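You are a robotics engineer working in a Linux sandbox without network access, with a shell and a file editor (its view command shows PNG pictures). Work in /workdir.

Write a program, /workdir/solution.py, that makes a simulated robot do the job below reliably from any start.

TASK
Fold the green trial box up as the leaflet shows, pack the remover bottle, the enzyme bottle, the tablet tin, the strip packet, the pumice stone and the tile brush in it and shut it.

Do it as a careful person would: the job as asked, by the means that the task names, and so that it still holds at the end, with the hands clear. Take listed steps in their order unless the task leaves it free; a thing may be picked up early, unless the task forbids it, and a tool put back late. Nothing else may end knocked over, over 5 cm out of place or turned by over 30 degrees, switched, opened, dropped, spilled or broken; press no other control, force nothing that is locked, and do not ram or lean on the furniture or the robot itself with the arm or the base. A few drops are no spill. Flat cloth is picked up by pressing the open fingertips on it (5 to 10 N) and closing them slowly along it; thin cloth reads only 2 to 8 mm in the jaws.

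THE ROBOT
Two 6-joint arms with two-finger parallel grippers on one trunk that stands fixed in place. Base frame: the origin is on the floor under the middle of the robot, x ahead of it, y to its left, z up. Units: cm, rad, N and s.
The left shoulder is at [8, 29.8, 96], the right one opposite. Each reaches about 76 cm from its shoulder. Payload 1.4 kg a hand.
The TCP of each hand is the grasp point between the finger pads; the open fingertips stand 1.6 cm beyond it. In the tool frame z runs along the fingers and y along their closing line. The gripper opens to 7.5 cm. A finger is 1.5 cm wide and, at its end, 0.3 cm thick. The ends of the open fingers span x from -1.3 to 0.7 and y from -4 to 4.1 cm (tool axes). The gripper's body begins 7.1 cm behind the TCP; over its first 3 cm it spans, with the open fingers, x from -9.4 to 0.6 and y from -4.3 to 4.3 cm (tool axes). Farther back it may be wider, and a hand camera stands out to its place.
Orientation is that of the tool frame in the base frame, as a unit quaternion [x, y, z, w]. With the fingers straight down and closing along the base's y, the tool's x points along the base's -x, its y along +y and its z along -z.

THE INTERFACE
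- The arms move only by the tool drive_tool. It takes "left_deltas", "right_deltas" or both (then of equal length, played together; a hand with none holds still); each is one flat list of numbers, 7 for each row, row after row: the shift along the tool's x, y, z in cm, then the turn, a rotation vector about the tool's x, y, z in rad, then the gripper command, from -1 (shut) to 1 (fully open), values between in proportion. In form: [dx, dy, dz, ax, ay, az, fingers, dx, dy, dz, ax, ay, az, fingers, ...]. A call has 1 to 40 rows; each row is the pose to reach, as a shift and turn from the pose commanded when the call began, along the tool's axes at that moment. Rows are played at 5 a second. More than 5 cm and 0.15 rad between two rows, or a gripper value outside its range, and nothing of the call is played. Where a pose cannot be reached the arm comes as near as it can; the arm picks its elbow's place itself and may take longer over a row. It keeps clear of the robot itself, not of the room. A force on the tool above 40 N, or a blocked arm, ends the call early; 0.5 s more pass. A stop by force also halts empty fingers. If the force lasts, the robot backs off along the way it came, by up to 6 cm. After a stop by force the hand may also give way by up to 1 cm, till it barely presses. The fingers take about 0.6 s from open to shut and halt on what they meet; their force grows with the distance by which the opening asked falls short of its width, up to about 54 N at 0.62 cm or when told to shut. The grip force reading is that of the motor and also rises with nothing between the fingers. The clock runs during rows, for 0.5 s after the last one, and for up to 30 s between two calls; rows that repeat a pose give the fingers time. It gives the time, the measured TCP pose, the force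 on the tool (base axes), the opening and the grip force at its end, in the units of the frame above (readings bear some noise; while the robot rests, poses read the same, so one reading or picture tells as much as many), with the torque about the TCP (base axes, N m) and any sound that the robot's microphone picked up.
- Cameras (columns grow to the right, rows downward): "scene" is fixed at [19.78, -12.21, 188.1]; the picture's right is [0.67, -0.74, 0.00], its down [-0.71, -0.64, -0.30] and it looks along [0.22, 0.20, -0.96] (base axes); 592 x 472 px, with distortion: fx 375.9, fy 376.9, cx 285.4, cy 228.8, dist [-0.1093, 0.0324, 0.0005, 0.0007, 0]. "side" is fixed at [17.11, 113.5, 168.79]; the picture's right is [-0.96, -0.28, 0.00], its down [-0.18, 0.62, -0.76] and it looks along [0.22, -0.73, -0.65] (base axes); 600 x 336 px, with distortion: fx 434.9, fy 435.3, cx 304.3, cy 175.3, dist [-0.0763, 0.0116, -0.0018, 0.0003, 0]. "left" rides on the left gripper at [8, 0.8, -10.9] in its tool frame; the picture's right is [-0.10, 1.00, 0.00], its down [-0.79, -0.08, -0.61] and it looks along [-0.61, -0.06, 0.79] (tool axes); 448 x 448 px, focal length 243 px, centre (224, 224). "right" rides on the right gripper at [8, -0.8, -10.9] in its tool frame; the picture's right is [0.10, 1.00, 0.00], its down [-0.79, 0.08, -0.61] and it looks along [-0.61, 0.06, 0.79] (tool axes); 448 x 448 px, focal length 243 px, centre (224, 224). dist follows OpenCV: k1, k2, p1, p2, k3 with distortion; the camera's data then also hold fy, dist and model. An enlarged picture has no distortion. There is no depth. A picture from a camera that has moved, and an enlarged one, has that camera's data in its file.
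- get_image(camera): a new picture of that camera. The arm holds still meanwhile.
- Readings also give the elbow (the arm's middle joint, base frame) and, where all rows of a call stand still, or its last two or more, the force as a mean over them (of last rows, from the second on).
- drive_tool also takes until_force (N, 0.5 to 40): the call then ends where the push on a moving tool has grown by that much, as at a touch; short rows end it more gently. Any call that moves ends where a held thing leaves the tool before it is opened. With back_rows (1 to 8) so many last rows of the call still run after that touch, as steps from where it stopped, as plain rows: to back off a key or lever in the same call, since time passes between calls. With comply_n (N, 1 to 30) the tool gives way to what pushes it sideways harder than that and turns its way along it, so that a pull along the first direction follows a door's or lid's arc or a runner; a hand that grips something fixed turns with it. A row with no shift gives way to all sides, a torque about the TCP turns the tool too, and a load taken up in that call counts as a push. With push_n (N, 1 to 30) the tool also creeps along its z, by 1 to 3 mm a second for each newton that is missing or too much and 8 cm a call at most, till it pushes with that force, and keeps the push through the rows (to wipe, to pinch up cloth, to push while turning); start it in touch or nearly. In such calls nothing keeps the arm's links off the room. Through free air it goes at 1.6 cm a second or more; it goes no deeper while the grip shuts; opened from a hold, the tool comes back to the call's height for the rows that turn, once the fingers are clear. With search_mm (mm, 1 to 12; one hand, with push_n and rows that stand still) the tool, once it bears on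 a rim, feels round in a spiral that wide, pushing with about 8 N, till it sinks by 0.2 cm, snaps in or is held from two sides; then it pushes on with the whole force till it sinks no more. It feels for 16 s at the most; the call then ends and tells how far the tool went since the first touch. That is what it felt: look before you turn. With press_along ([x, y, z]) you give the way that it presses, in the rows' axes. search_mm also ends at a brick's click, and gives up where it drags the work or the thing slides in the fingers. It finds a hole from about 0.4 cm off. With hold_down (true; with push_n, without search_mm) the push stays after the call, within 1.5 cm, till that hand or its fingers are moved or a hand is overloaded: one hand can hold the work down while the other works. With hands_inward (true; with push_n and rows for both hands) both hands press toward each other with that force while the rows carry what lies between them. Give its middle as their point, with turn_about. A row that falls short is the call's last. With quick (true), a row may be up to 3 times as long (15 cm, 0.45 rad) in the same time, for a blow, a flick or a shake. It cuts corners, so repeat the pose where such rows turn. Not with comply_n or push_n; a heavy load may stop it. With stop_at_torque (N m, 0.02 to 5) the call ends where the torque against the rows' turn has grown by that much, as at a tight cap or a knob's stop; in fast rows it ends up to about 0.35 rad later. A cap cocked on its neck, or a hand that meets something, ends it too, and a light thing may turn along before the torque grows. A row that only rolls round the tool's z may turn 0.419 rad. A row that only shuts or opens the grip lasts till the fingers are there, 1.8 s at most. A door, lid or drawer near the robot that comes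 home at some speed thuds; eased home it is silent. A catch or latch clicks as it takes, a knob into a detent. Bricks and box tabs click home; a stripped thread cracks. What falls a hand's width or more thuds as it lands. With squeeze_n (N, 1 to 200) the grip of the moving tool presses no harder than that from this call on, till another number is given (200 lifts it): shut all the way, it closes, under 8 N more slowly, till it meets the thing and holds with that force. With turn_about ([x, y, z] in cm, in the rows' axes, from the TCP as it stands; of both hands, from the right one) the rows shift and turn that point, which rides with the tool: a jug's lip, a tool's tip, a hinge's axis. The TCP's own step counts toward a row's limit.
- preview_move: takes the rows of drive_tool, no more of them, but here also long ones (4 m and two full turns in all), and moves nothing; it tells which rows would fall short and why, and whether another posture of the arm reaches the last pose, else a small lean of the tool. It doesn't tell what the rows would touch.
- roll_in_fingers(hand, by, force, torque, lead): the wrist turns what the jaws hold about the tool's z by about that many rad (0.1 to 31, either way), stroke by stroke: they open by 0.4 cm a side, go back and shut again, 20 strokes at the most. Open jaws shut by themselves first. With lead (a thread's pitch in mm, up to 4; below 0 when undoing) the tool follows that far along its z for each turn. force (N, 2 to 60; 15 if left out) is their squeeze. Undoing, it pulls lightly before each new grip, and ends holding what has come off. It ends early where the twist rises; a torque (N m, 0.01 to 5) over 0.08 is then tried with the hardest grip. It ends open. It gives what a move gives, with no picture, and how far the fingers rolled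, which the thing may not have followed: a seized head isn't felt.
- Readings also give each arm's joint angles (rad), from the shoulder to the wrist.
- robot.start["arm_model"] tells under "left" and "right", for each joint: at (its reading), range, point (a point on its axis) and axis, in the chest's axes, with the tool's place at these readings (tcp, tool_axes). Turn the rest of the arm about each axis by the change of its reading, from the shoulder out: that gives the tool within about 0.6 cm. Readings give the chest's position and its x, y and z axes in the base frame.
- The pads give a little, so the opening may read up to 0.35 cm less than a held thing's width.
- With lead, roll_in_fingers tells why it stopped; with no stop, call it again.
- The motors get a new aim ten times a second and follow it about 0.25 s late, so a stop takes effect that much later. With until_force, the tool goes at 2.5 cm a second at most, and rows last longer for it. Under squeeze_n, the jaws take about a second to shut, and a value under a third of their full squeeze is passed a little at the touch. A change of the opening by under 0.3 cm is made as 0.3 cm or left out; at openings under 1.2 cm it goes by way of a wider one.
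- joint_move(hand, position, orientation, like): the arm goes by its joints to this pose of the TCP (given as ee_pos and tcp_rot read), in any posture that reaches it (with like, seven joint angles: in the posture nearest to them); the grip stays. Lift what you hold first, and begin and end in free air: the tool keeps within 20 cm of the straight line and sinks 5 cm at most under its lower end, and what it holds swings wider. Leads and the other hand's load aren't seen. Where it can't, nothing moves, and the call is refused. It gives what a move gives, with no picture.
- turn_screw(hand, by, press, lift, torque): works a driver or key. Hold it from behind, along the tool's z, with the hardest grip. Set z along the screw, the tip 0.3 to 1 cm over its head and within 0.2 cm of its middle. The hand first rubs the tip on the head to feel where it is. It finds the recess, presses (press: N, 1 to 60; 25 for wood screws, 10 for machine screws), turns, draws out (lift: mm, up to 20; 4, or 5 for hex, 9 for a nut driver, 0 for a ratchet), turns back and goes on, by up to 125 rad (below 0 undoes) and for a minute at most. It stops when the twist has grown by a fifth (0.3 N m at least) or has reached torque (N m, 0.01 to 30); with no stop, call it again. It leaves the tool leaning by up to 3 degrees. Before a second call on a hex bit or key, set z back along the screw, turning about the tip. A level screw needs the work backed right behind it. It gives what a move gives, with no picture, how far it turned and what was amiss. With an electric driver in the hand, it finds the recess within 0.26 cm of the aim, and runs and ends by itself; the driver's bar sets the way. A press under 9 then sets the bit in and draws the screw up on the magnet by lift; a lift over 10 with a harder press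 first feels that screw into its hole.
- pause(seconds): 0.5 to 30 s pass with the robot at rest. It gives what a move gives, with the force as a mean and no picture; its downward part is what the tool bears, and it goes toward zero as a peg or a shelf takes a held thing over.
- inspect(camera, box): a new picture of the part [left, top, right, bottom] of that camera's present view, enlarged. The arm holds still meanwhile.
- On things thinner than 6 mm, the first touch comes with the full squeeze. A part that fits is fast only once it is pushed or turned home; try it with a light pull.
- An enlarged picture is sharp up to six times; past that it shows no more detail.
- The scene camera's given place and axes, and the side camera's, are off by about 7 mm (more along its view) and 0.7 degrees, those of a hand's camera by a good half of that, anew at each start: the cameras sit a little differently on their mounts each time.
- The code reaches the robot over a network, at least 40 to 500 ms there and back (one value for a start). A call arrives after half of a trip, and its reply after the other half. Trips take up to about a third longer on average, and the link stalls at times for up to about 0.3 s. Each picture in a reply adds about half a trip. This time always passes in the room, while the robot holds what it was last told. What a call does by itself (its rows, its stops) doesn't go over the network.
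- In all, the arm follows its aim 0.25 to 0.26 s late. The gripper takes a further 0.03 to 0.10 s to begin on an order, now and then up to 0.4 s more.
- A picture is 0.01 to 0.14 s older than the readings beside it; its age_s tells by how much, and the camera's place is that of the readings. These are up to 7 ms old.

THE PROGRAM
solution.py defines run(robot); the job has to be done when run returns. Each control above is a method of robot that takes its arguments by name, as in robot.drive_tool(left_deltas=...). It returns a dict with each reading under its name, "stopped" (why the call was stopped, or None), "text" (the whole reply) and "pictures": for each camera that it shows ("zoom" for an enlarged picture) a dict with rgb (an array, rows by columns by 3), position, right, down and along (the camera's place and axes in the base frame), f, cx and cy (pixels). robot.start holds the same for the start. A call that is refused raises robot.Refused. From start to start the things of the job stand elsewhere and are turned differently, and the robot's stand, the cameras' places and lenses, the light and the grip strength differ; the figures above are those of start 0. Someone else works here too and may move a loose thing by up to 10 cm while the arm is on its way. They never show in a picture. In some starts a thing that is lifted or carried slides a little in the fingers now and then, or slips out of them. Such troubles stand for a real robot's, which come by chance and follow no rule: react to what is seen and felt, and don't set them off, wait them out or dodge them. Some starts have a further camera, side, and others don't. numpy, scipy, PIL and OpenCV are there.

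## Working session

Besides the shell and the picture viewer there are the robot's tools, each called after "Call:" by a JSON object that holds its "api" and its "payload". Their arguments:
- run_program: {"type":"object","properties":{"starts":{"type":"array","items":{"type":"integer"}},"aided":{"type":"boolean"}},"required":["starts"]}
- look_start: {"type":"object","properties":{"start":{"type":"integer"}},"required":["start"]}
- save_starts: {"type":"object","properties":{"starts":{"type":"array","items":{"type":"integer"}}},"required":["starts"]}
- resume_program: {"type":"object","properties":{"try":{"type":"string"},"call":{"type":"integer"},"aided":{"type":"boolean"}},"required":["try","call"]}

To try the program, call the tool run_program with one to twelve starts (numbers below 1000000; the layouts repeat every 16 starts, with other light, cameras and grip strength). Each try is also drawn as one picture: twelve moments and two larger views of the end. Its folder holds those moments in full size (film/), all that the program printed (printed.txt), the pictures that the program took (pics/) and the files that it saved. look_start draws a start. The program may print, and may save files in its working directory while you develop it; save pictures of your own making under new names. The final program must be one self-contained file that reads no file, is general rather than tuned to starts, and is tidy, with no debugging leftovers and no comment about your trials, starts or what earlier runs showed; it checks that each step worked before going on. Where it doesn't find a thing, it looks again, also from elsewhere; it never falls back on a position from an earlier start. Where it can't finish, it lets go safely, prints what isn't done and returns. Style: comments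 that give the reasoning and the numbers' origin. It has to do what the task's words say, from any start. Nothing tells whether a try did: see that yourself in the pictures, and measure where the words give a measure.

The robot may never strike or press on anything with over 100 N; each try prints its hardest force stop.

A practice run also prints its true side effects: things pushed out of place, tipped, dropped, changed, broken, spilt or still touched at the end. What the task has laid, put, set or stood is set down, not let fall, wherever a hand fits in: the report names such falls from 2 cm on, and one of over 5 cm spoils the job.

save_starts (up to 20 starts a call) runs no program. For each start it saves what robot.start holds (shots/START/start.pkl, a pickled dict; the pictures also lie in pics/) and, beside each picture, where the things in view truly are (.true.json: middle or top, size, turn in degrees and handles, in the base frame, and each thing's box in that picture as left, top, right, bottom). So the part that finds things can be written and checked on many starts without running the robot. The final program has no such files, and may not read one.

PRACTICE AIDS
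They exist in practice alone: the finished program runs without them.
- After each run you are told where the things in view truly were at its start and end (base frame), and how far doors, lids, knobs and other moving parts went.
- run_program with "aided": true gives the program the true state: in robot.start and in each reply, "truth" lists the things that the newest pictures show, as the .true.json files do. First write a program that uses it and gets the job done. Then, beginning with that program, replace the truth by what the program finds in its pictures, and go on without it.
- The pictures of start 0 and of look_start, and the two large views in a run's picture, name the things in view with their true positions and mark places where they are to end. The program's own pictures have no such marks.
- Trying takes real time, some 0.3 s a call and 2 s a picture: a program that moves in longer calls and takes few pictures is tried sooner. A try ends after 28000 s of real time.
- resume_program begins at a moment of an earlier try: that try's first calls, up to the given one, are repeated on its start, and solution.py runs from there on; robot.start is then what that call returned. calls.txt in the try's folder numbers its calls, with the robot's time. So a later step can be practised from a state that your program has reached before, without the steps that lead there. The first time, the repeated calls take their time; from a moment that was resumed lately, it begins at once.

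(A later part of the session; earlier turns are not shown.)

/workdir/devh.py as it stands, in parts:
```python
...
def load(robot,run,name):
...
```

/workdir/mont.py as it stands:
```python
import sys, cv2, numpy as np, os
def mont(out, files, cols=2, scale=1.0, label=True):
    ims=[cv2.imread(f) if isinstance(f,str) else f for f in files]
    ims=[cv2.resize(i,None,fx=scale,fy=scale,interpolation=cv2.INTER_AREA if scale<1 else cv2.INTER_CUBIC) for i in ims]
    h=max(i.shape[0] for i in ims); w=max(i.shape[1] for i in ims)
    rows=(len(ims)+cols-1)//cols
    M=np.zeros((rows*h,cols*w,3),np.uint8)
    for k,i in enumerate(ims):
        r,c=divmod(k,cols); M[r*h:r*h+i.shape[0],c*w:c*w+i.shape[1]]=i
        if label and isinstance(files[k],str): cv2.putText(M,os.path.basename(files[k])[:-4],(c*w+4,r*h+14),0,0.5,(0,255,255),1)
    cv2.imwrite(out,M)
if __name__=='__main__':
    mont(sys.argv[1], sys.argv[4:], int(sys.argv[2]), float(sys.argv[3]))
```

```bash
cd /workdir && cat core.py vis.py devh.py dry.py show.sh
```

```text
import re
from collections import namedtuple
from itertools import product

import cv2
import numpy as np
from scipy.optimize import least_squares
from scipy.spatial import cKDTree
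from scipy.spatial.distance import cdist
from scipy.spatial.transform import Rotation

HANDS = ("left", "right")
TABLE = 74.0
U, V, UP = np.eye(3)
rad = np.radians


LOG = [lambda *a: None]


def log(*a):
    LOG[0](*a)


class Trouble(Exception):
    """A step could not be done."""


def unit(v):
    v = np.array(v, float)
    return v / np.linalg.norm(v)


def wrap(angle):
    return (angle + np.pi) % (2 * np.pi) - np.pi


def turn(axis, angle):
    """Rotation matrix about a unit axis (angle in rad)."""
    return rotmat(np.multiply(axis, angle))


def rotvec(R):
    return cv2.Rodrigues(np.ascontiguousarray(R))[0].ravel()


def rotmat(v):
    return cv2.Rodrigues(np.array(v, float))[0]


def cross(a, b):
    return a[..., [1, 2, 0]] * b[..., [2, 0, 1]] - a[..., [2, 0, 1]] * b[..., [1, 2, 0]]


def frame(z, y):
    """Tool orientation with the fingers along z, closing as nearly as possible along y."""
    z = unit(z)
    y = np.array(y, float)
    y = unit(y - z * (y @ z))
    return np.column_stack([cross(y, z), y, z])


JOINTS = [0, 1, 3, 4, 5, 6]
STIFFNESS = np.array([80, 80, 80, 10, 10, 10.0])
UPRIGHT = np.array([0, 0, 1, 1, 1, 0]) * np.pi / 2
TIP = 1.3


class Arm:
    def __init__(self, model, chest):
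        self.at = np.array(model["at"])[JOINTS]
        self.limits = np.array(model["range"])[JOINTS]
        self.points = np.array(model["point"])[JOINTS] + chest
        self.axes = np.array([unit(model["axis"][j]) for j in JOINTS])
        self.tcp = np.array(model["tcp"]) + chest
        self.tool = Rotation.from_matrix(np.array(model["tool_axes"]).T).as_matrix()
        p, self.down, points, axes = self.chain(UPRIGHT)
        self.senses = np.sign((axes * [UP, V, V, V, U, UP]).sum(1))
        wrist = np.r_[points[5][:2], points[4][2]]
        self.wrist = self.down.T @ (wrist - p)
        self.links = np.diff([complex(x, z) for x, _, z in (*points[:4], wrist)])

    def chain(self, q):
        R, t, points, axes = np.eye(3), np.zeros(3), [], []
        for point, axis, angle in zip(self.points, self.axes, q - self.at):
            points.append(R @ point + t)
            axes.append(R @ axis)
            r = turn(axis, angle)
            t, R = t + R @ (point - r @ point), R @ r
        return R @ self.tcp + t, R @ self.tool, np.array(points), np.array(axes)

    def inverse(self, p, R):
        """Joint angles for a pose, elbow up (None: too far)."""
        x, y, z = p + R @ self.wrist - self.points[0]
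        yaw = np.arctan2(y, x)
        M = turn(UP, -yaw) @ R @ self.down.T
        pitch, roll, spin = np.arctan2(M[0, 2], M[2, 2]), -np.arcsin(np.clip(M[1, 2], -1, 1)), np.arctan2(M[1, 0], M[1, 1])
        shoulder, upper, fore, last = self.links
        span = complex(np.hypot(x, y), z) - shoulder - last * np.exp(-1j * pitch)
        bend = (abs(span) ** 2 - abs(upper) ** 2 - abs(fore) ** 2) / (2 * abs(upper) * abs(fore))
        if abs(bend) > 1:
            return None
        elbow = np.angle(fore / upper) + np.arccos(bend)
        lift = np.angle((upper + fore * np.exp(-1j * elbow)) / span)
        return wrap(UPRIGHT + self.senses * [yaw, lift, elbow, pitch - lift - elbow, roll, spin])


HAND_SPHERES = np.array([(*p, 2.2) for p in np.linspace((8.85, 0, -12), (1.06, 0, -10.5), 4)]
                        + [(x, y, -6.3, 1.85) for x in (-8.85, -4.5, -0.2) for y in (-5.3, 0, 5.3)]
                        + [(-4.4, 0, z, 3.95) for z in (-11, -14, -17)])
FINGER_SPHERES = np.array([(-0.1, 0.15, 0.7, 0.7), (-0.4, 0.4, -1, 1), (-0.5, 0.9, -3, 1.2), (-3.3, 0.7, -3, 1.2)])
PLATE = np.array([-20, -42.1, 79.8]), np.array([15.7, 42.1, 85.0])


def spheres(chain, width):
    p, R, points, _ = chain
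    fingers = FINGER_SPHERES + [0, width / 2, 0, 0]
    hand = np.vstack([fingers, fingers * [1, -1, 1, 1], HAND_SPHERES])
    t = np.linspace(0, 1, 7)[:, None]
    centres = np.vstack([hand[:, :3] @ R.T + p, points[4] + t[::3] * (points[3] - points[4]), points[3] + t * (points[2] - points[3])])
    return centres, np.r_[hand[:, 3], [3.95] * 3, [5.55] * 7]


def plate_gap(centres, radii):
    d = np.maximum(PLATE[0] - centres, centres - PLATE[1])
    return (np.linalg.norm(np.maximum(d, 0), axis=1) - radii).min()
from core import *

CARD = 0.25


def mirrored(points):
    return [(-u, v) for u, v in points[::-1]]


def symmetric(half):
    return half + mirrored(half)


def _panels():
    P = {"base": (None, (0, 0), (1, 0), symmetric([(10.15, -9.15), (10.15, 9.15)])),
         "front": ("base", (0, -9.15), (-1, 0), symmetric([(10.2, -14.4), (10.2, -9.15)])),
         "top": ("front", (0, -14.48), (-1, 0), symmetric([(9.72, -15.17), (9.75, -14.4)])),
         "inner": ("top", (0, -15.17), (-1, 0), symmetric([(3.7, -20.29), (3.95, -20.59), (7.1, -20.59), (7.35, -20.29), (9.42, -20.29), (9.72, -15.17)])),
         "back": ("base", (0, 9.15), (1, 0), symmetric([(10.1, 9.15), (10.1, 14.4)])),
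         "lid": ("back", (0, 14.45), (1, 0), symmetric([(9.68, 14.4), (9.68, 31.72)])),
         "flap": ("lid", (0, 31.74), (1, 0), symmetric([(9.08, 31.72), (7.89, 36.12)]))}
    side = [(10.15, -8.75), (15.3, -8.75), (15.3, 8.75), (10.15, 8.75)]
    ear = [(10.45, 8.75), (15.1, 8.75), (15.1, 12.75), (14.13, 14.65), (10.45, 14.65)]
    wing = [(9.68, 15.1), (10.5, 15.28), (11.38, 15.83), (12.3, 16.83), (13.18, 18.15), (14.06, 20.0),
            (14.06, 29.26), (9.68, 31.06)]
    for name, s in (("far", 1), ("near", -1)):
        flip = (lambda points: points) if s > 0 else mirrored
        P[name] = ("base", (s * 10.15, 0), (0, -s), flip(side))
        P[name + " back ear"] = (name, (0, 8.8), (1, 0), flip(ear))
        P[name + " front ear"] = (name, (0, -8.8), (-1, 0), flip([(u, -v) for u, v in ear[::-1]]))
        P[name + " wing"] = ("lid", (s * 9.69, 0), (0, -s), flip(wing))
    return P


PANELS = _panels()


def panel_poses(angles):
    """Each panel's (R, t) from the flat blank's mid-plane to the box frame; angles in degrees."""
    poses = {}
    for name, (parent, pivot, axis, _) in PANELS.items():
        if parent is None:
            poses[name] = np.eye(3), np.array([0, 0, CARD / 2])
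            continue
        R, t = poses[parent]
        a = angles.get(name, 0.0)
        if a:
            r, c = turn((*axis, 0), np.radians(a)), np.array([*pivot, 0.0])
            R, t = R @ r, t + R @ (c - r @ c)
        poses[name] = R, t
    return poses


def _rim(spacing=0.8):
    names, points, tangents = [], [], []
    for k, (name, (_, _, _, outline)) in enumerate(PANELS.items()):
        V = np.array(outline, float)
        for a, b in zip(V, np.roll(V, -1, 0)):
            n = max(1, int(round(np.linalg.norm(b - a) / spacing)))
            for t in (np.arange(n) + 0.5) / n:
                names.append(k), points.append([*(a + t * (b - a)), 0]), tangents.append([*unit(b - a), 0])
    return np.array(names), np.array(points), np.array(tangents)


RIM_PANEL, RIM_POINT, RIM_TANGENT = _rim()
CORNERS = [np.array([(u, v, z) for u, v in p[3] for z in (-CARD / 2, CARD / 2)]) for p in PANELS.values()]


class View:
    def __init__(self, pic):
        self.rgb = pic["rgb"]
        self.p = np.array(pic["position"], float)
        self.R = Rotation.from_matrix(np.column_stack([pic["right"], pic["down"], pic["along"]])).as_matrix()
        self.f = np.array([pic["f"], pic.get("fy", pic["f"])], float)
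        self.c = np.array([pic["cx"], pic["cy"]], float) - 0.5
        self.dist = np.array(pic["dist"], float) if pic.get("dist") is not None else None
        smooth = cv2.GaussianBlur(self.rgb.astype(np.float32), (0, 0), 0.8)
        r, g, b = smooth[..., 0], smooth[..., 1], smooth[..., 2]
        self.green = (g - r) / (g + r + 8)
        self.light = (r + g + b) / 3

    def lens(self, C):
        z = np.maximum(C[..., 2:], 0.5)
        xy = C[..., :2] / z
        if self.dist is not None:
            k1, k2, p1, p2, _ = self.dist
            x, y = xy[..., 0], xy[..., 1]
            r = np.minimum(x * x + y * y, 2.0)
            f = 1 + k1 * r + k2 * r * r
            xy = np.stack([x * f + 2 * p1 * x * y + p2 * (r + 2 * x * x), y * f + p1 * (r + 2 * y * y) + 2 * p2 * x * y], -1)
        return xy * self.f + self.c

    def project(self, X):
        return self.lens((np.asarray(X, float) - self.p) @ self.R)


def sample(image, px):
    px = px.astype(np.float32)
    return cv2.remap(image, px[..., 0], px[..., 1], cv2.INTER_LINEAR, borderMode=cv2.BORDER_CONSTANT, borderValue=float("nan"))


def silhouette(view, R, t, poses, scale=1.0):
    """Mask of the box whose frame lies at (R, t) in the camera's frame."""
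    mask = np.zeros((int(view.rgb.shape[0] * scale), int(view.rgb.shape[1] * scale)), np.uint8)
    for corners, (Rp, tp) in zip(CORNERS, poses.values()):
        px = (view.lens((corners @ Rp.T + tp) @ R.T + t) + 0.5) * scale - 0.5
        cv2.fillConvexPoly(mask, cv2.convexHull(np.round(np.clip(px, -3e4, 3e4) * 8).astype(np.int32)), 1, shift=3)
    return mask


def rim_points(poses, flat, panel):
    Rs = np.array([p[0] for p in poses.values()])[panel]
    ts = np.array([p[1] for p in poses.values()])[panel]
    return np.einsum("nij,nj->ni", Rs, flat) + ts


def outline(view, R, t, poses):
    """Points on the box's outline in this view: flat coordinates, panel, pixel, outward normal."""
    mask = silhouette(view, R, t, poses)
    flat = np.vstack([RIM_POINT + [0, 0, z] for z in (-CARD / 2, CARD / 2)])
    panel, tangent = np.tile(RIM_PANEL, 2), np.vstack([RIM_TANGENT] * 2)
    C = rim_points(poses, flat, panel) @ R.T + t
    px = view.lens(C)
    d = view.lens(rim_points(poses, flat + 0.1 * tangent, panel) @ R.T + t) - px
    n = np.stack([d[:, 1], -d[:, 0]], 1) / (np.linalg.norm(d, axis=1)[:, None] + 1e-9)
    inward = view.lens(rim_points(poses, flat + 0.1 * cross(UP[None], tangent), panel) @ R.T + t) - px
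    n *= np.where((inward * n).sum(1) > 0, -1, 1)[:, None]
    half = len(RIM_POINT)
    ahead = ((px[:half] - px[half:]) * n[:half]).sum(1) > 0
    keep = np.r_[ahead, ~ahead] & (C[:, 2] > 3)
    H, W = mask.shape
    for gap in (2.0, 2.0 + 0.5 * view.f[0] / np.maximum(C[:, 2:], 3)):
        o = np.round(px + gap * n).astype(int)
        keep &= (o[:, 0] >= 0) & (o[:, 0] < W) & (o[:, 1] >= 0) & (o[:, 1] < H)
        keep &= mask[np.clip(o[:, 1], 0, H - 1), np.clip(o[:, 0], 0, W - 1)] == 0
    return flat[keep], panel[keep], px[keep], n[keep]


def find_edges(view, px, n, span):
    """How far along each normal the card really ends against a lighter, not green ground (nan: not seen)."""
    s = np.arange(-span - 4, span + 4.01, 0.5)
    at = px[:, None] + s[None, :, None] * n[:, None]
    g, light = sample(view.green, at), sample(view.light, at)
    k = np.arange(6, len(s) - 6)
    inside, outside = (g[:, k - 6] + g[:, k - 4]) / 2, (g[:, k + 6] + g[:, k + 4]) / 2
    with np.errstate(invalid="ignore"):
        good = (inside > 0.07) & (outside < 0.04) & (light[:, k + 6] > 0.95 * light[:, k - 6])
        score = np.where(good, np.nan_to_num(g[:, k - 2] - g[:, k + 2]), 0) * np.exp(-0.5 * (s[k] / span) ** 2)
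    best = score.argmax(1)
    rows = np.arange(len(px))
    j = k[best]
    level = (inside[rows, best] + outside[rows, best]) / 2
    window = g[rows[:, None], j[:, None] + np.arange(-4, 5)]
    rise = np.clip((window - level[:, None]) / (inside[rows, best] - outside[rows, best] + 1e-6)[:, None], -0.5, 0.5)
    return np.where(score[rows, best] > 0.03, s[j] + 0.5 * rise.sum(1), np.nan)


def pnp(view, R, t, angles={}, spans=(30, 30, 20, 12, 8, 5, 3, 3), prior=1.0):
    poses = panel_poses(angles)
    R0, t0 = R, t
    for span in spans:
        flat, panel, px, n = outline(view, R, t, poses)
        if len(px) < 10: return None
        off = find_edges(view, px, n, span)
        ok = np.isfinite(off)
        if ok.sum() < 10: return None
        X = rim_points(poses, flat[ok], panel[ok]); n = n[ok]; goal = px[ok] + off[ok, None] * n
        for it in range(3):
            C = X @ R.T + t
            f = lambda x: ((view.lens(C @ rotmat(x[:3]).T + x[3:]) - goal) * n).sum(1)
            r = f(np.zeros(6)); J = np.stack([(f(np.eye(6)[i] * 1e-4) - r) / 1e-4 for i in range(6)], 1)
            w = 1 / (1 + (r / (span / 4)) ** 2)
            H = J.T @ (J * w[:, None])
            x = -np.linalg.solve(H + np.diag([1e3] * 3 + [span / 3.] * 3) * prior, J.T @ (w * r))
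            R, t = rotmat(x[:3]) @ R, rotmat(x[:3]) @ t + x[3:]
    return dict(R=R, t=t, rms=np.sqrt(np.average(r * r, weights=w)), n=ok.sum(), H=H, X=X, goal=goal, nrm=n, inl=(np.abs(r) < 1.2).mean())
"""development harness: logging, truth, checkpoints"""
import numpy as np, pickle, sys, cv2, time, traceback
import core
np.set_printoptions(precision=2,suppress=True,linewidth=220)
FILE=open('log.txt','w')
def say(*a): print(*a,file=FILE,flush=True)
core.LOG[0]=say
from calib import *
SH={'left side':'near','right side':'far','left back ear':'near back ear','right back ear':'far back ear','left front ear':'near front ear','right front ear':'far front ear',
    'front wall':'front','wall top':'top','inner wall':'inner','back wall':'back','lid':'lid','lid flap':'flap','left lid wing':'near wing','right lid wing':'far wing'}
def short(n): return n.replace('near ','n').replace('far ','f').replace('back ear','BE').replace('front ear','FE')
TIMES={}
class Proxy:
    def __init__(s,robot,n=0,truth=None):
        s.r=robot; s.n=n; s.start=robot.start; s.Refused=robot.Refused; s.truth=truth or {}; s.note(robot.start)
    def note(s,r):
        for t in r.get('truth',[]) or []:
            n=t['name'].replace('green trial box ',''); s.truth[SH.get(n,n)]=dict(t,seen=s.n)
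    def __getattr__(s,name):
        def f(**k):
            s.n+=1; t=time.time(); r=getattr(s.r,name)(**k); s.note(r)
            c=TIMES.setdefault(name,[0,0,0]); c[0]+=1; c[1]+=time.time()-t; now=r.get('t',TIMES.get('t',0)); c[2]+=now-TIMES.get('t',now); TIMES['t']=now
            x=[f'{a}:{b}' for a,b in r.items() if not any(w in a for w in('left_','right_','chest','joints allow','pictures','text','truth','taken','times','stop','out of reach')) and a!='t' and b is not None]
            x+=[l for l in r.get('text','').split('\n') if any(w in l for w in('click','sound','heard','thud','microph'))]
            if x: say('   #',s.n,x)
            return r
        return f
    def state(s):
        b=s.truth.get('green trial box')
        if not b: return ''
        return f"[{s.n}] "+' '.join(f"{short(n)}={t['now']:.0f}"+('' if t['seen']>=s.n-2 else '?') for n,t in sorted(s.truth.items()) if 'now' in t and abs(t['now'])>=2)+f" box {b['centre']} {b['yaw']} t{b['tilt']}"
KEYS='error q sent way goal opening force width lag_middle lag_half'.split()
def save(name,rig,**extra):
    P=rig.robot; b=rig.box
    pickle.dump(dict(n=P.n,truth=P.truth,box=(*b.p[:2],b.yaw),angles=b.angles,hands={h:{k:getattr(H,k) for k in KEYS} for h,H in rig.hands.items()},
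        fixed={c:(v.p,v.R) for c,v in rig.fixed.items()},start=rig.start_no,extra=extra,holder=rig.holder and (rig.holder.hand.name,rig.holder.R),obstacles=rig.obstacles,edge=getattr(rig,'edge',17),bias=getattr(rig,'bias',None)),open(f'st_{name}.pkl','wb')); say('CHECKPOINT',name,P.n)
def leaflet(x,y,yaw=0.017):
    a,b=np.meshgrid(np.arange(-22.5,23,1.),np.arange(0,31.5,1.))
    return np.stack([b.ravel()*np.sin(rad(32)),a.ravel(),b.ravel()*np.cos(rad(32))],1)@turn(UP,yaw).T+[x,y,TABLE]
def item_cloud(t):
    s=np.array(t['size']); g=np.stack(np.meshgrid(*[np.linspace(-a/2,a/2,int(a)+2) for a in s]),-1).reshape(-1,3)
    return g@turn(UP,rad(t['yaw'])).T+t['centre']
ITEMN=['remover bottle','enzyme bottle','tablet tin','strip packet','pumice stone','tile brush']
def load(robot,run,name):
    st=pickle.load(open(f'/workdir/runs/{run}/st_{name}.pkl','rb'))
    class S: start=pickle.load(open(f'/workdir/shots/{st["start"]}/start.pkl','rb'))
    rig=Rig(S); rig.start_no=st['start']; rig.robot=Proxy(robot,st['n'],st['truth']) if robot else None; rig.box=Box(*st['box'],st['angles']); rig.extra=st['extra']; rig.edge=st.get('edge',17)
    for h,H in rig.hands.items():
        d=st['hands'][h]
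        if 'grip' in d: d['opening']=(d.pop('grip')+1)*3.75
        d['force']=np.r_[d['force'],np.zeros(6-len(d['force']))]; H.__dict__.update(d); H.set_error(d['error'])
    for c,(p,R) in st['fixed'].items(): rig.fixed[c].p,rig.fixed[c].R=p,R
    rig.obstacles=st.get('obstacles') or {'leaflet':leaflet(54.5,3.6),**{n:item_cloud(st['truth'][n]) for n in ITEMN}}
    if st.get('holder'): rig.holder=Finger(rig.hands[st['holder'][0]],rig.box,st['holder'][1]); rig.holder.spot=rig.holder.where()*[1,1,0]
    t=st['truth']['green trial box']
    rig.bias=st.get('bias')
    if rig.bias is None: rig.bias=np.array(st['box'])-[*t['centre'][:2],rad(t['yaw'])]
    return rig
def sync(rig,cams=('scene',),pose=True):
    """take the box's state from the truth (aided runs only)"""
    for c in cams: rig.look(c)
    T=rig.robot.truth; t=T['green trial box']
    if pose: rig.box.place(*(np.array([*t['centre'][:2],rad(t['yaw'])])+rig.bias))
    rig.box.angles={n:T[n]['now'] for n in PANELS if n in T and 'now' in T[n]}
def keep(view,name,box=None,rig=None):
    im=view.rgb[:,:,::-1].copy(); im=np.clip(im*(110/np.median(im)),0,255).astype(np.uint8)
    pickle.dump((view,box,rig.robot.truth if rig else None,{h:(H.q,H.width) for h,H in rig.hands.items()} if rig else None),open(name+'.pkl','wb'))
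    if box is not None:
        for x in outline(view,*box.seen_from(view),panel_poses(box.angles))[2]: cv2.circle(im,tuple(np.round(x).astype(int)),1,(0,0,255),-1)
    cv2.imwrite(name+'.png',im)
def shot(rig,name,c=(0,0,3),half=16,cams=('side',),box=None):
    for cam in cams:
        if cam in HANDS: v=rig.look(cam)
        else: v=rig.zoom(cam,rig.box.at(*c)+half*np.array([[1,0,0],[-1,0,0],[0,1,0],[0,-1,0],[0,0,.5]]),0)
        keep(v,f'{name}_{cam}',box,rig)
    say(name,rig.robot.state())
def hush(): core.LOG[0]=lambda *a: say(*a) if a and a[0]=='STOP' else None
def guard(f):
    def run(robot):
        t=time.time(); say('began',time.strftime('%H:%M:%S'))
        try: f(robot)
        except Exception: say("EXC",[f"{f.name}:{f.lineno}" for f in traceback.extract_tb(sys.exc_info()[2])][1:],repr(sys.exc_info()[1]))
        say('took %.0f s'%(time.time()-t),'calls,real,robot:',{k:np.round(v).tolist() for k,v in TIMES.items()})
    return run
def explain(rig,ways,walls=(),others=()):
    for w in ways:
        q=w.joints()
        if q is None: print('  no ik'); continue
        H=w.hand; c,a,r,sl=b=H.body(q,w.width,w.force)
        print('  q',q,'plate %.1f %.1f'%(plate_gap(c,r),plate_gap(a,r)),'slack %.1f'%sl,'table %.1f'%((c[8:,2]-r[8:]).min()-TABLE),
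          ' '.join('%s %.1f'%(k[:4],Cloud(o).gap(c,r)) for k,o in rig.obstacles.items() if Cloud(o).gap(c,r)<3),'walls %.1f'%Cloud(*walls).gap(c[8:],r[8:]),'other %.1f'%min([mutual_gap(b,o) for o in others]+[99]))
def off(H):
    (p,R),(p2,R2)=H.chain(H.q)[:2],H.chain(H.sent)[:2]
    return f"off {np.linalg.norm(p2-p):.1f} rot {np.linalg.norm(rotvec(R.T@R2)):.2f} dq {H.sent-H.q} F {H.felt.round(1)}"
def ang(rig,*names,cam='right'):
    rig.look(cam); T=rig.robot.truth
    return [T[n]['now'] if n in T and T[n]['seen']==rig.robot.n else None for n in names]
def which(robot):
    import glob
    for s in range(16):
        S=pickle.load(open(f'/workdir/shots/{s}/start.pkl','rb'))
        if np.allclose(S['left_joint angles'],robot.start['left_joint angles'],atol=.01): return s
def begin(robot):
    rig=Rig(Proxy(robot)); rig.start_no=which(robot); return rig
def hooks(rig,pics=(),skip='zz'):
    import fold
    def look(name,cam=None):
        cam=cam or (rig.holder.hand.other.name if rig.holder else 'scene')
        v=rig.look(cam); T=rig.robot.truth; n=rig.robot.n
        if name in pics: keep(v,f'{name}{n}_{cam}')
        return ' '.join(f"{short(k)}={t['now']:.0f}" for k,t in sorted(T.items()) if 'now' in t and t['seen']==n and skip not in k and abs(t['now'])>1)
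    def angle(name):
        T=rig.robot.truth
        for cam in ('scene','left','right'):
            if name in T and T[name]['seen']==rig.robot.n: break
            rig.look(cam)
        return T[name]['now']
    fold.LOOK[:]=look,angle
"""dry run of solution.py against a robot that is always where it is told to be"""
import os,sys,pickle,time; os.makedirs('/tmp/dry',exist_ok=True); os.chdir('/tmp/dry'); sys.path.insert(0,'/workdir')
import devh, rig, solution
S=pickle.load(open(f'/workdir/shots/{sys.argv[1] if len(sys.argv)>1 else 10}/start.pkl','rb'))
class Fake:
    start=S; Refused=Exception
    def reply(s,**k): return {**{a:b for a,b in S.items() if a not in('arm_model','pictures')},'pictures':{}}
    drive_tool=pause=joint_move=reply
    def get_image(s,camera,**k): return {'pictures':{camera:S['pictures'][camera]}}
    inspect=get_image
rig.Rig.read=lambda s,r: setattr(s,'reply',r)
play=rig.Rig.play
def p(s,*a,**k):
    play(s,*a,**k)
    for h in s.hands.values():
        h.q=h.goal+h.way*h.backlash; h.width=h.opening; b=h.body_now(); g=rig.mutual_gap(b,h.other.body_now())
        if b.slack<0 or g<1: devh.say('DRY tight',h.name,round(b.slack,1),round(g,1))
rig.Rig.play=p
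import calib; calib.add_shot.__code__=(lambda hand,view,box:True).__code__; calib.calibrate.__code__=(lambda hand:0.0).__code__
devh.sync.__code__=(lambda rig,cams=0,pose=0:None).__code__
t=time.time(); solution.run(Fake()); print(''.join(l for l in open('log.txt') if len(sys.argv)>2 or l.startswith(('EXC','DRY','PLAN')))[:3000],'dry %.0f s'%(time.time()-t))
#!/bin/bash
# show.sh cols scale : log + montage of the pictures saved by the last run
cd /workdir; R=$(ls -d runs/* | tail -1); echo $R; cut -c1-260 $R/log.txt; rm -f v/a.png
F=$(ls -tr $R/*.png | grep -v film.png); [ -n "$F" ] && python3 mont.py v/a.png ${1:-4} ${2:-0.6} $F; true
```

```bash
cd /workdir && cat calib.py
```

```text
from rig import *


PLAN = np.dstack([*np.meshgrid(np.arange(-30, 120, 0.5), np.arange(-80, 80, 0.5), indexing="ij"), np.full((300, 320), TABLE)])


def match(plan, parts, yaws):
    """Best place (score, x, y, yaw) of a pattern, given as (weight, polygon in cm), in a plan of the table."""
    found = []
    for yaw in np.radians(yaws):
        pattern = np.zeros((161, 161), np.float32)
        for weight, polygon in parts:
            cells = (np.array(polygon)[:, :2] @ turn(UP, yaw)[:2, :2].T)[:, ::-1] * 2 + 80
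            cv2.fillPoly(pattern, [np.round(cells).astype(np.int32)], weight)
        score = cv2.matchTemplate(plan.astype(np.float32), pattern, cv2.TM_CCORR) / np.abs(pattern).sum()
        i, j = np.unravel_index(score.argmax(), score.shape)
        found.append((score[i, j], *PLAN[i + 80, j + 80, :2], yaw))
    return max(found)


def oblong(u0, u1, v0, v1):
    return [(u0, v0), (u1, v0), (u1, v1), (u0, v1)]


def find_blank(view):
    green = np.nan_to_num(sample(view.green, view.project(PLAN)))
    parts = [(-1, oblong(-17.5, 17.5, -22.5, 38.5))] + [(1, panel[3]) for panel in PANELS.values()]
    score, *place = match(1.0 * (green > 0.08) - (green < -0.03), parts, range(-180, 180, 3))
    return score, Box(*place)


def find_room(view, box):
    """The leaflet, as a cloud of points, and the table's near edge."""
    colours = sample(cv2.GaussianBlur(view.rgb.astype(np.float32), (0, 0), 0.8), view.project(PLAN))
    r, g, b = np.moveaxis(np.nan_to_num(colours) + 1, -1, 0)
    beside = (np.abs(PLAN[..., 0] - box.p[0] - 6) < 9) & (np.abs(PLAN[..., 1]) < 55) & (g < r) & (b < 0.9 * r)
    red, green, blue = (np.median(c[beside]) for c in (r, g, b))
    pale, light = (b / r) / (blue / red), g / green
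    wood = (np.abs(pale - 1) < 0.09) & (np.abs(g / r / (green / red) - 1) < 0.06) & (light > 0.6)
    paper = (pale > 1.12) & (light > 0.75) & (g < 1.15 * r * green / red + 0.05 * r)
    parts = [(-1, oblong(-3, 4, -27, 27)), (0, oblong(0, 4, -23, 23)), (1, oblong(0.5, 4, -20, 20))]
    score, *place = match((1.0 * paper - wood) * (PLAN[..., 0] > 42) * (PLAN[..., 0] < 85), parts, range(-30, 31, 2))
    across, along = (a.ravel() for a in np.meshgrid(np.arange(-22, 23.0), np.arange(0, 32.0)))
    foot = Frame(*place)
    leaflet = np.column_stack([along * np.sin(rad(32)), across, along * np.cos(rad(32))]) @ foot.R.T + foot.p
    share = wood[:, np.abs(PLAN[0, :, 1]) < 55].mean(1)
    x = PLAN[:, 0, 0]
    steps = [share[i + 1:i + 7].mean() - share[i - 6:i].mean() if 8 < x[i] < 36 else -1 for i in range(len(x))]
    return score, leaflet, x[np.argmax(steps)]


def fit_box(box, views, free=(), spans=(12, 8, 5, 3, 3), pose=True):
    """Refine the box's place and the free fold angles on its outline in these views."""
    def unpack(x):
        return np.array([x[0], x[1], TABLE]), turn(UP, x[2]), {**box.angles, **dict(zip(free, np.degrees(x[3:])))}

    x = x0 = np.r_[box.p[:2], box.yaw, np.radians([box.angles.get(n, 0.0) for n in free])]
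    prior = np.r_[np.array([0.3, 0.3, 30]) * (1 if pose else 1e6), [3.0] * len(free)]
    for span in spans:
        p, R, angles = unpack(x)
        poses, found = panel_poses(angles), []
        for view in views:
            flat, panel, px, n = outline(view, view.R.T @ R, view.R.T @ (p - view.p), poses)
            if len(px):
                off = find_edges(view, px, n, span)
                ok = np.isfinite(off)
                found.append((view, flat[ok], panel[ok], px[ok] + off[ok, None] * n[ok], n[ok]))
        if sum(len(f[1]) for f in found) < 8:
            return None

        def miss(x):
            p, R, angles = unpack(x)
            poses = panel_poses(angles)
            return np.concatenate([((view.project(rim_points(poses, flat, panel) @ R.T + p) - goal) * n).sum(1)
                                   for view, flat, panel, goal, n in found])

        for _ in range(2):
            r = miss(x)
            J = np.stack([(miss(x + 1e-4 * e) - r) / 1e-4 for e in np.eye(len(x))], 1)
            w = 1 / (1 + (r / max(span / 4, 1)) ** 2)
            H = J.T @ (J * w[:, None]) + np.diag(prior)
            x = x - np.linalg.solve(H, J.T @ (w * r) + prior * (x - x0))
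    box.angles = unpack(x)[2]
    box.place(*x[:3])
    return dict(n=len(r), good=int((np.abs(r) < 1.5).sum()), sd=np.sqrt(np.diag(np.linalg.inv(H))))


ERROR_PRIOR = np.r_[[0.04] * 6, 0.008, 0.02, 0.008, 1.5, 0.6, 0.6, [0.4] * 3, [0.006] * 3]


def calibrate(hand):
    def miss(x):
        hand.set_error(x)
        out = [x / ERROR_PRIOR]
        for view, q, X, goal, n in hand.shots:
            p, R = hand.camera(q)
            out.append(((view.lens((X - p) @ R) - goal) * n).sum(1) * 3 / np.sqrt(len(X)))
        return np.concatenate(out)
    fit = least_squares(miss, hand.error, x_scale=ERROR_PRIOR, max_nfev=10)
    hand.set_error(fit.x)
    return np.sqrt((fit.fun[18:] ** 2).sum() / 9 / len(hand.shots))


def add_shot(hand, view, box):
    fit = pnp(view, *box.seen_from(view), box.angles, spans=(30, 30, 20, 12, 8, 5, 3, 3) if len(hand.shots) < 4 else (15, 12, 8, 5, 3, 3))
    if fit is None or fit["n"] < 35 or fit["inl"] < 0.85:
        log("shot refused", fit and (fit["n"], fit["inl"]))
        return False
    view.rgb = view.green = view.light = None
    hand.shots.append((view, view.q, fit["X"][::2] @ box.R.T + box.p, fit["goal"][::2], fit["nrm"][::2]))
    return True


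def survey(rig, hand, count=12):
    box, rng, options = rig.box, np.random.default_rng(1), []
    site = Site([*rig.obstacles.values(), box.cloud()], other=hand.other.body_now())
    for _ in range(1500):
        p = box.at(rng.uniform(-14, 14), rng.uniform(-15, 15) + 6 * hand.side, rng.uniform(9, 18))
        a = rng.uniform(0, 2 * np.pi)
        R = frame([rng.uniform(-.4, .7), rng.uniform(-.7, .7), -1], [np.cos(a), np.sin(a), 0])
        eye, sight = p + R @ [8, 0, -10.9], R @ unit([-.3, 0, .95])
        if sight[2] < -0.5 and np.linalg.norm(eye + sight * (TABLE - eye[2]) / sight[2] - box.at(0, 5, 0)) < 16:
            pose = To(hand, p, R, np.zeros(3), 7.5, np.zeros(3), 1)
            if site.rate(0, pose, [pose]).margin > 3:
                options.append(pose.joints())
        if len(options) == 50:
            break
    chosen = [min(options, key=lambda q: np.abs(q - [0.6, 0.4, 1.8, 0.8, 1.57, 0]).sum())]
    while len(chosen) < count:
        chosen.append(max(options, key=lambda q: min(np.linalg.norm((q - c) * [2, 2, 2, 1.5, 2, 0.7]) for c in chosen)))
    rms = None
    while chosen:
        rig.travel(hand, chosen.pop(int(np.argmin([np.abs(c - hand.goal).max() for c in chosen]))), 7.5)
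        if add_shot(hand, rig.look(hand.name), box):
            rms = calibrate(hand)
    log("CAL", hand.name, len(hand.shots), round(rms, 2), hand.error)
    rig.park(hand)


def place_camera(view, zoomed, box):
    fit = pnp(zoomed, *box.seen_from(zoomed))
    if fit and fit["n"] > 60:
        R = box.R @ fit["R"].T
        log("camera", fit["n"], round(fit["rms"], 2), box.p - R @ fit["t"] - view.p)
        view.R, view.p = R, box.p - R @ fit["t"]


def get_bearings(rig):
    rig.swing({hand: [np.r_[hand.goal[0], PARK[1:]], PARK] for hand in rig.hands.values()}, 7.5)
    view = rig.look("scene")
    score, box = find_blank(view)
    fit_box(box, [view])
    fit_box(box, [rig.zoom("scene", box.cloud(), 10)], spans=(20, 12, 8, 5, 3))
    rig.box = box
    for camera, whole in rig.fixed.items():
        place_camera(whole, rig.zoom(camera, box.cloud(), 10), box)
    view.p, view.R = rig.fixed["scene"].p, rig.fixed["scene"].R
    found, rig.obstacles["leaflet"], rig.edge = find_room(view, box)
    log("blank", round(score, 2), box.p, np.degrees(box.yaw).round(1), "leaflet", round(found, 2), rig.obstacles["leaflet"][22], "edge", rig.edge)
```

Call:
{"api": "resume_program", "payload": {"try": "048_start10", "call": 178, "aided": true}}

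```text
start 10: the program ran to its end; ended at 550 s after 24 calls; force stops 0; side effects: trial box is still touched; trial box inner is still touched; picture: runs/054_start10/film.png
truly, at the start (base frame, cm): green trial box middle [35.3, -3.2, 74.1], turned -3.0 degrees; remover bottle middle [20.6, -25.1, 75.1], turned 98.0 degrees; green trial box inside top [35.3, -3.0, 74.3], turned -3.0 degrees; enzyme bottle middle [29.5, -32.4, 75.1], turned 48.0 degrees; tablet tin middle [58.4, -28.1, 75.1], turned 80.0 degrees; strip packet middle [35.9, 50.6, 75.0], turned 174.0 degrees; pumice stone middle [30.2, 43.3, 75.1], turned 57.0 degrees; tile brush middle [49.2, 33.8, 75.1], turned 117.0 degrees; green trial box front wall middle [34.6, -15.0, 74.1], turned to -0.0 degrees (shut 90.0, open 0.0); green trial box wall top middle [34.4, -18.0, 74.1], turned to -0.0 degrees (shut 90.0, open 0.0); green trial box left front ear middle [21.8, -14.1, 74.1], turned to -0.0 degrees (shut 90.0, open 0.0); green trial box inner wall middle [34.3, -20.9, 74.1], turned to -0.0 degrees (shut 90.0, open 0.0); green trial box left side middle [22.5, -2.4, 74.1], turned to 0.0 degrees (shut 90.0, open 0.0); green trial box right front ear middle [47.4, -15.6, 74.1], turned to -0.0 degrees (shut 90.0, open 0.0); green trial box right side middle [48.1, -3.9, 74.1], turned to 0.0 degrees (shut 90.0, open 0.0); green trial box back wall middle [36.0, 8.6, 74.1], turned to -0.0 degrees (shut 90.0, open 0.0)
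truly, at the end (base frame, cm): green trial box middle [39.6, -1.0, 74.1], turned 8.0 degrees; remover bottle middle [20.6, -25.1, 75.1], turned 98.0 degrees; green trial box inside top [39.5, -0.9, 74.3], turned 8.0 degrees; enzyme bottle middle [29.5, -32.4, 75.1], turned 48.0 degrees; tablet tin middle [58.4, -28.1, 75.1], turned 80.0 degrees; strip packet middle [35.9, 50.6, 75.0], turned 174.0 degrees; pumice stone middle [30.2, 43.3, 75.1], turned 57.0 degrees; tile brush middle [49.2, 33.8, 75.1], turned 117.0 degrees; green trial box inner wall middle [40.9, -10.3, 79.4], turned to 79.5 degrees (shut 90.0, open 0.0); green trial box wall top middle [41.3, -12.9, 78.9], turned to 41.2 degrees (shut 90.0, open 0.0); green trial box front wall middle [41.1, -11.5, 76.4], turned to 56.9 degrees (shut 90.0, open 0.0); green trial box back wall middle [37.8, 10.7, 74.2], turned to 0.2 degrees (shut 90.0, open 0.0); green trial box left back ear middle [31.1, 7.1, 76.8], turned to 81.8 degrees (shut 90.0, open 0.0); green trial box left front ear middle [33.7, -10.5, 76.8], turned to 95.8 degrees (shut 90.0, open 0.0); green trial box right back ear middle [45.4, 9.1, 76.8], turned to 83.1 degrees (shut 90.0, open 0.0); green trial box right front ear middle [47.9, -8.3, 76.8], turned to 97.1 degrees (shut 90.0, open 0.0)
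truly, parts that move: green trial box front wall turns from 90 (shut) to 0 (open) degrees: -0 at the start, -0 to 90.3 on the way, 56.9 at the end; green trial box wall top turns from 90 (shut) to 0 (open) degrees: -0 at the start, -0 to 70.8 on the way, 41.2 at the end; green trial box left front ear turns from 90 (shut) to 0 (open) degrees: -0 at the start, -0 to 95.8 on the way, 95.8 at the end; green trial box inner wall turns from 90 (shut) to 0 (open) degrees: -0 at the start, -0 to 110.7 on the way, 79.5 at the end; green trial box left side turns from 90 (shut) to 0 (open) degrees: 0 at the start, 0 to 88.3 on the way, 88.3 at the end; green trial box right front ear turns from 90 (shut) to 0 (open) degrees: -0 at the start, -0 to 97.1 on the way, 97.1 at the end; green trial box right side turns from 90 (shut) to 0 (open) degrees: 0 at the start, 0 to 87.6 on the way, 87.6 at the end; green trial box back wall turns from 90 (shut) to 0 (open) degrees: -0 at the start, -0 to 0.2 on the way, 0.2 at the end
```

```bash
cd /workdir && ./show.sh 4 0.6
```

```text
runs/054_start10
began 10:29:42
PLAN right 6 -5.5 0.1
  hold left [0. 4. 0.] [-0.75  0.79 -0.3 ] [-2.39  2.78 21.81]
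  roll shut [-0.21 -9.02  1.34] 0.83 60.2 [ 3.65  2.3  -0.17] front=90 inner=110 top=70
  roll light [ 0.14 -8.96  1.48] 0.86 26.6 [-2.   -1.74  0.07] front=90 inner=110 top=70
  roll drag [ 0.16 -8.98  1.45] 0.88 26.4 [ 0.4  -1.34  7.75] front=90 inner=109 top=71
  roll pressed [ 0.09 -8.75  6.93] 2.5 0.0 [-0.13 -0.04 -0.52] front=90 inner=109 top=70
  roll light [ 0.05 -8.93  1.26] 0.88 23.4 [-2.22 -1.8   0.31] front=90 inner=111 top=69
  roll drag [ 0.09 -8.98  1.3 ] 0.88 24.3 [ 0.17 -0.44  1.44] front=90 inner=110 top=70
  roll pressed [ 0.03 -8.79  7.1 ] 2.5 0.0 [-0.53 -0.57 -0.91] front=52 inner=65 top=51
  roll light [-0.04 -7.48  5.07] 0.0 6.9 [-0.69  0.67 18.54] front=56 inner=76 top=44
STOP stopped in row 7 (right hand): the arm was blocked (hand on something outside); the commanded pose is now the measured one [] [('left', array([-2.4,  4.4,  8.4]), np.float64(2.4), np.float64(2.0)), ('right', array([ 1.1, -0.6,  8.2]), np.float64(2.4), np.
EXC ['run:9', 'roll_over:328', 'move:270', 'play:222', 'send:247'] Trouble('stopped in row 7 (right hand): the arm was blocked (hand on something outside); the commanded pose is now the measured one')
took 114 s calls,real,robot: {'drive_tool': [16.0, 106.0, 50.0], 't': 550.0, 'get_image': [8.0, 8.0, 0.0]}
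```

```bash
cd /workdir && for r in 050 051 052 053; do echo == $r; cut -c1-220 runs/${r}_start10/log.txt; done; ls runs/053_start10 runs/053_start10/pics | head -60; python3 - <<'E'
import json,glob
f=sorted(glob.glob('/workdir/shots/10/pics/*scene*.true.json'))
print(f)
for t in json.load(open(f[0])) if isinstance(json.load(open(f[0])),list) else json.load(open(f[0])).values():
    print(str(t)[:400])
E
```

```text
== 050
began 10:14:06
PLAN right 6 -4.2 0.7
  hold left [0. 4. 0.] [-0.71  0.69 -0.27] [-2.13  2.19 20.76]
STOP stopped in row 4 (right hand): the held thing left the tool; the commanded pose is now the measured one [] [('left', array([-3.2,  3.4,  7.8]), np.float64(2.1), np.float64(2.0)), ('right', array([ 0.2, -0.4,  2.6]),
  roll before [-0.23 -8.45  2.86] 2.27 3.3 [-1.5  0.4  8.1] fFE=90 front=89 inner=53 nFE=90 top=97
  roll shut [-0.34 -8.7   2.87] 1.38 45.8 [ 2.46 -0.06  4.65] fFE=90 front=89 inner=86 nFE=90 top=80
  roll paused [-0.26 -8.65  2.94] 1.36 43.7 [ 1.89 -0.74  4.79] fFE=90 front=90 inner=88 nFE=90 top=79
  roll unloaded [-0.24 -8.82  3.06] 1.34 42.5 [ 0.71 -1.96  0.25] fFE=90 front=90 inner=90 nFE=90 top=78
  roll deeper [-0.25 -8.73  2.37] 1.81 2.5 [-0.07  0.18  5.32] fFE=90 front=89 inner=78 nFE=90 top=86
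  roll shut [-0.28 -9.02  2.35] 0.85 49.5 [ 0.42 -0.18  8.66] fFE=90 front=90 inner=110 nFE=90 top=70
  roll pressed [-0.37 -8.98  2.11] 0.85 49.1 [ 2.82  0.31 22.46] fFE=90 front=90 inner=110 nFE=90 top=70
  roll left [-0.21 -9.2   9.01] 2.98 0.1 [ 0.01 -0.21 -0.59] fFE=90 front=90 inner=109 nFE=90 top=70
rolled [206] far=90? fBE=83? fFE=90? front=90? inner=109? near=88? nBE=82? nFE=90? top=70? box [39.5, -1.0, 74.1] 8.0 t0
CHECKPOINT rolled 206
took 105 s calls,real,robot: {'drive_tool': [16.0, 85.0, 46.0], 't': 549.0, 'get_image': [9.0, 10.0, 0.0], 'pause': [1.0, 6.0, 3.0], 'inspect': [2.0, 2.0, 0.0]}
== 051
began 10:17:19
PLAN right 6 -4.2 0.7
  hold left [0. 4. 0.] [-1.02  0.82 -0.36] [-2.65  2.75 21.89]
  roll before [-0.21 -8.42  2.64] 2.29 3.1 [-1.06  0.41  6.29] fFE=90 front=89 inner=54 nFE=90 top=97
  roll deeper [-0.17 -8.6   2.42] 1.87 10.3 [ 0.81 -0.04 13.27] fFE=90 front=89 inner=62 nFE=90 top=97
  roll shut [-0.2  -8.63  2.57] 1.57 58.7 [ 2.78 -2.63  1.39] fFE=90 front=89 inner=79 nFE=90 top=85
  roll above [-0.01 -8.9   6.88] 0.0 40.7 [-0.52 -0.01  0.8 ] fFE=86 front=52 inner=41 nFE=85 top=57
  roll pressed [-0.14 -8.68  5.42] 0.0 41.3 [ 0.24 -0.22  6.63] fFE=86 front=50 inner=50 nFE=86 top=67
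  roll pressed [-0.16 -8.64  5.19] 0.0 40.8 [ 1.77  1.06 10.98] fFE=88 front=51 inner=52 nFE=88 top=68
  roll left [-0.08 -8.75  8.96] 0.0 41.2 [-0.18 -0.18 -0.74] fFE=86 front=51 inner=40 nFE=85 top=55
3.25, 3.36, 23.89]
left_moment: [-0.05, 0.08, 0.0]
left_width: 0.0
left_gripper_force: 29.6
left_joint angles: [0.6, 0.564, 0.0, 2.224, -0.237, 1.518, 0.819]
left_elbow: [19.3, 20.9, 118.29]
right_ee_pos: [40.63, -9.2, 85.01]
right_tcp_rot: [-0.085, 0.996, -0.003, 0.009]
right_wrist_force: [-0.3, -0.6, -0.3]
right_mean force: [-0.18, -0.18, -0.74]
right_moment: [0.01, 0.04, 0.04]
right_width: 0.0
right_gripper_force: 41.2
right_joint angles: [0.51, 0.738, 0.0, 1.33, 1.059, 1.583, 0.34]
right_elbow: [23.19, -20.39, 115.49]
right joints allow a turn about the tool's z of: [1.745, -2.443]
chest position: [-0.02, -0.0, 96.02]
chest axes: [[1.0, 0.0, 0.0004], [0.0, 1.0, 0.0], [-0.0004, 0.0, 1.0]]
rolled [199] far=88? fBE=83 fFE=86 front=51 inner=40 near=90? nBE=82 nFE=85 top=55 box [39.5, -1.0, 74.1] 8.0 t0
CHECKPOINT rolled 199
took 57 s calls,real,robot: {'drive_tool': [12.0, 49.0, 31.0], 't': 532.0, 'get_image': [7.0, 6.0, 0.0], 'inspect': [2.0, 2.0, 0.0]}
== 052
began 10:20:26
PLAN right 6 -5.5 0.1
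  hold left [0. 4. 0.] [-0.74  0.62 -0.3 ] [-2.49  1.62 20.97]
  roll down [-0.15 -7.74  0.97] 3.78 1.6 [0.2  0.36 5.41] fFE=90 front=89 inner=49 nFE=90 top=97
  roll shut [-0.19 -8.93  1.01] 0.85 45.3 [4.14 2.09 0.38] fFE=90 front=90 inner=110 nFE=90 top=70
  roll above [-0.23 -8.79  6.6 ] 0.0 41.2 [-0.83 -0.79  0.52] fFE=90 front=90 inner=109 nFE=90 top=70
  roll pressed [-0.32 -8.77  5.38] 0.0 41.1 [ 1.47 -0.53 12.38] fFE=90 front=90 inner=108 nFE=90 top=70
  roll pressed [-0.34 -8.88  5.22] 0.0 40.9 [ 0.76  0.23 15.08] fFE=90 front=90 inner=108 nFE=90 top=70
  roll left [-0.13 -8.7   9.03] 0.0 41.5 [-0.32 -0.07 -0.63] fFE=90 front=90 inner=108 nFE=90 top=70
rolled [196] far=88? fBE=83 fFE=90 front=90 inner=108 near=90? nBE=82 nFE=90 top=70 box [39.5, -1.0, 74.1] 8.0 t0
CHECKPOINT rolled 196
took 59 s calls,real,robot: {'drive_tool': [10.0, 49.0, 29.0], 't': 530.0, 'get_image': [6.0, 6.0, 0.0], 'inspect': [2.0, 2.0, 0.0]}
== 053
began 10:24:44
PLAN right 6 -5.5 0.1
  hold left [0. 4. 0.] [-0.8   0.72 -0.32] [-2.11  2.26 20.77]
  roll down [-0.17 -7.73  1.21] 3.86 1.4 [0.   0.33 5.52] fFE=90 front=88 inner=47 nFE=90 top=97
  roll shut [-0.3  -8.96  1.16] 0.86 33.8 [ 3.54  1.98 -0.58] fFE=90 front=90 inner=110 nFE=90 top=70
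  roll light [-0.25 -9.05  1.19] 0.86 34.4 [ 3.94  1.95 -0.18] fFE=90 front=90 inner=110 nFE=90 top=70
  roll drag [-0.26 -9.01  1.01] 0.86 33.7 [3.35 1.32 9.75] fFE=90 front=90 inner=110 nFE=90 top=70
  roll drag [-0.27 -9.02  0.85] 0.86 34.3 [-3.06 -1.21 21.61] fFE=90 front=90 inner=109 nFE=90 top=71
  roll above [-0.09 -8.53  6.96] 0.0 45.9 [ 0.27 -0.25  0.52] fFE=90 front=90 inner=106 nFE=90 top=73
   # 196 ['heard:click, click', 'heard: click, click']
  roll pressed [-0.58 -8.82  5.23] 0.0 46.1 [0.25 0.   9.99] fFE=90 front=90 inner=99 nFE=90 top=81
  roll pressed [-0.53 -8.91  5.16] 0.0 46.4 [ 1.02  0.44 15.88] fFE=90 front=90 inner=98 nFE=90 top=81
  roll left [-0.23 -8.75  9.04] 0.0 46.1 [-0.11  0.22 -0.61] fFE=90 front=90 inner=98 nFE=90 top=81
rolled [203] far=88? fBE=83 fFE=90 front=90 inner=98 near=90? nBE=82 nFE=90 top=81 box [39.6, -1.0, 74.1] 8.0 t0
CHECKPOINT rolled 203
took 81 s calls,real,robot: {'drive_tool': [14.0, 69.0, 36.0], 't': 537.0, 'get_image': [9.0, 8.0, 0.0], 'inspect': [2.0, 2.0, 0.0]}
runs/053_start10:
calls.txt
film
film.png
log.txt
pics
printed.txt
rolled_scene.pkl
rolled_scene.png
rolled_side.pkl
rolled_side.png
solution.py
st_rolled.pkl

runs/053_start10/pics:
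234_right.json
234_right.png
236_right.json
236_right.png
239_right.json
239_right.png
241_right.json
241_right.png
243_right.json
243_right.png
246_right.json
246_right.png
248_right.json
248_right.png
250_right.json
250_right.png
252_right.json
252_right.png
253_zoom.json
253_zoom.png
254_zoom.json
254_zoom.png
['/workdir/shots/10/pics/000_scene.true.json']
0.0
[{'name': 'green trial box', 'centre': [35.3, -3.2, 74.1], 'size': [20.3, 18.3, 0.3], 'yaw': -3.0, 'tilt': 0, 'foot_top_z': [74.0, 74.3], 'box': [206, 146, 320, 255]}, {'name': 'remover bottle', 'centre': [20.6, -25.1, 75.1], 'size': [9.0, 4.2, 2.3], 'yaw': 98.0, 'tilt': 0, 'foot_top_z': [74.0, 76.3], 'box': [351, 137, 377, 175]}, {'name': 'green trial box inside', 'top': [35.3, -3.0, 74.3], 'size
```

```bash
cd /workdir && python3 - <<'E'
import pickle,numpy as np
for r in ('050','052','053'):
    st=pickle.load(open(f'runs/{r}_start10/st_rolled.pkl','rb')); T=st['truth']
    f,t,i=(np.radians(T[n]['now']) for n in('front','top','inner'))
    p=np.array([-9.15,.125])
    for L,a in((5.33,f),(.69,f+t),(5.42,f+t+i)):
        p=p+L*np.array([-np.cos(a),np.sin(a)])
    print(r,[T[n]['now'] for n in('front','top','inner')],p)
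    if r=='053':
        for n in('front','top','inner','green trial box','inside'): print(T[n])
E
cat runs/053_start10/solution.py | tail -12
```

```text
050 [89.8, 69.5, 109.0] [-8.36235775  0.28125073]
052 [89.8, 69.7, 108.4] [-8.32369246  0.28025073]
053 [89.5, 81.1, 98.0] [-8.38335524  0.14910989]
{'name': 'green trial box front wall', 'centre': [40.9, -10.1, 76.8], 'moves': 'turns', 'axis': [-0.99, -0.14, 0.0], 'pivot': [40.9, -10.1, 74.1], 'now': 89.5, 'shut_open': [90.0, 0.0], 'seen': 203}
{'name': 'green trial box wall top', 'centre': [40.8, -9.8, 79.5], 'moves': 'turns', 'axis': [-0.99, -0.14, 0.0], 'pivot': [40.9, -10.1, 79.4], 'now': 81.1, 'shut_open': [90.0, 0.0], 'seen': 203}
{'name': 'green trial box inner wall', 'centre': [40.8, -9.4, 76.9], 'handles': [[40.8, -9.4, 75.1]], 'moves': 'turns', 'axis': [-0.99, -0.14, 0.0], 'pivot': [40.8, -9.5, 79.6], 'now': 98.0, 'shut_open': [90.0, 0.0], 'seen': 203}
{'name': 'green trial box', 'centre': [39.6, -1.0, 74.1], 'size': [20.3, 18.3, 0.3], 'yaw': 8.0, 'tilt': 0, 'foot_top_z': [74.0, 74.3], 'seen': 203}
{'name': 'green trial box inside', 'top': [39.5, -0.9, 74.3], 'size': [17.6, 14.6], 'yaw': 8.0, 'seen': 203}
import sys; sys.path.insert(0,'/workdir')
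from devh import *
from fold import *
import fold
@guard
def run(robot):
    rig=load(robot,'048_start10','front'); hooks(rig,(),'back')
    core.LOG[0]=lambda *a: say(*a) if not a[0].startswith('   ') else None
    roll_over(rig)
    pass
    shot(rig,'rolled',(0,0,3),16,('side','scene')); save('rolled',rig)
```

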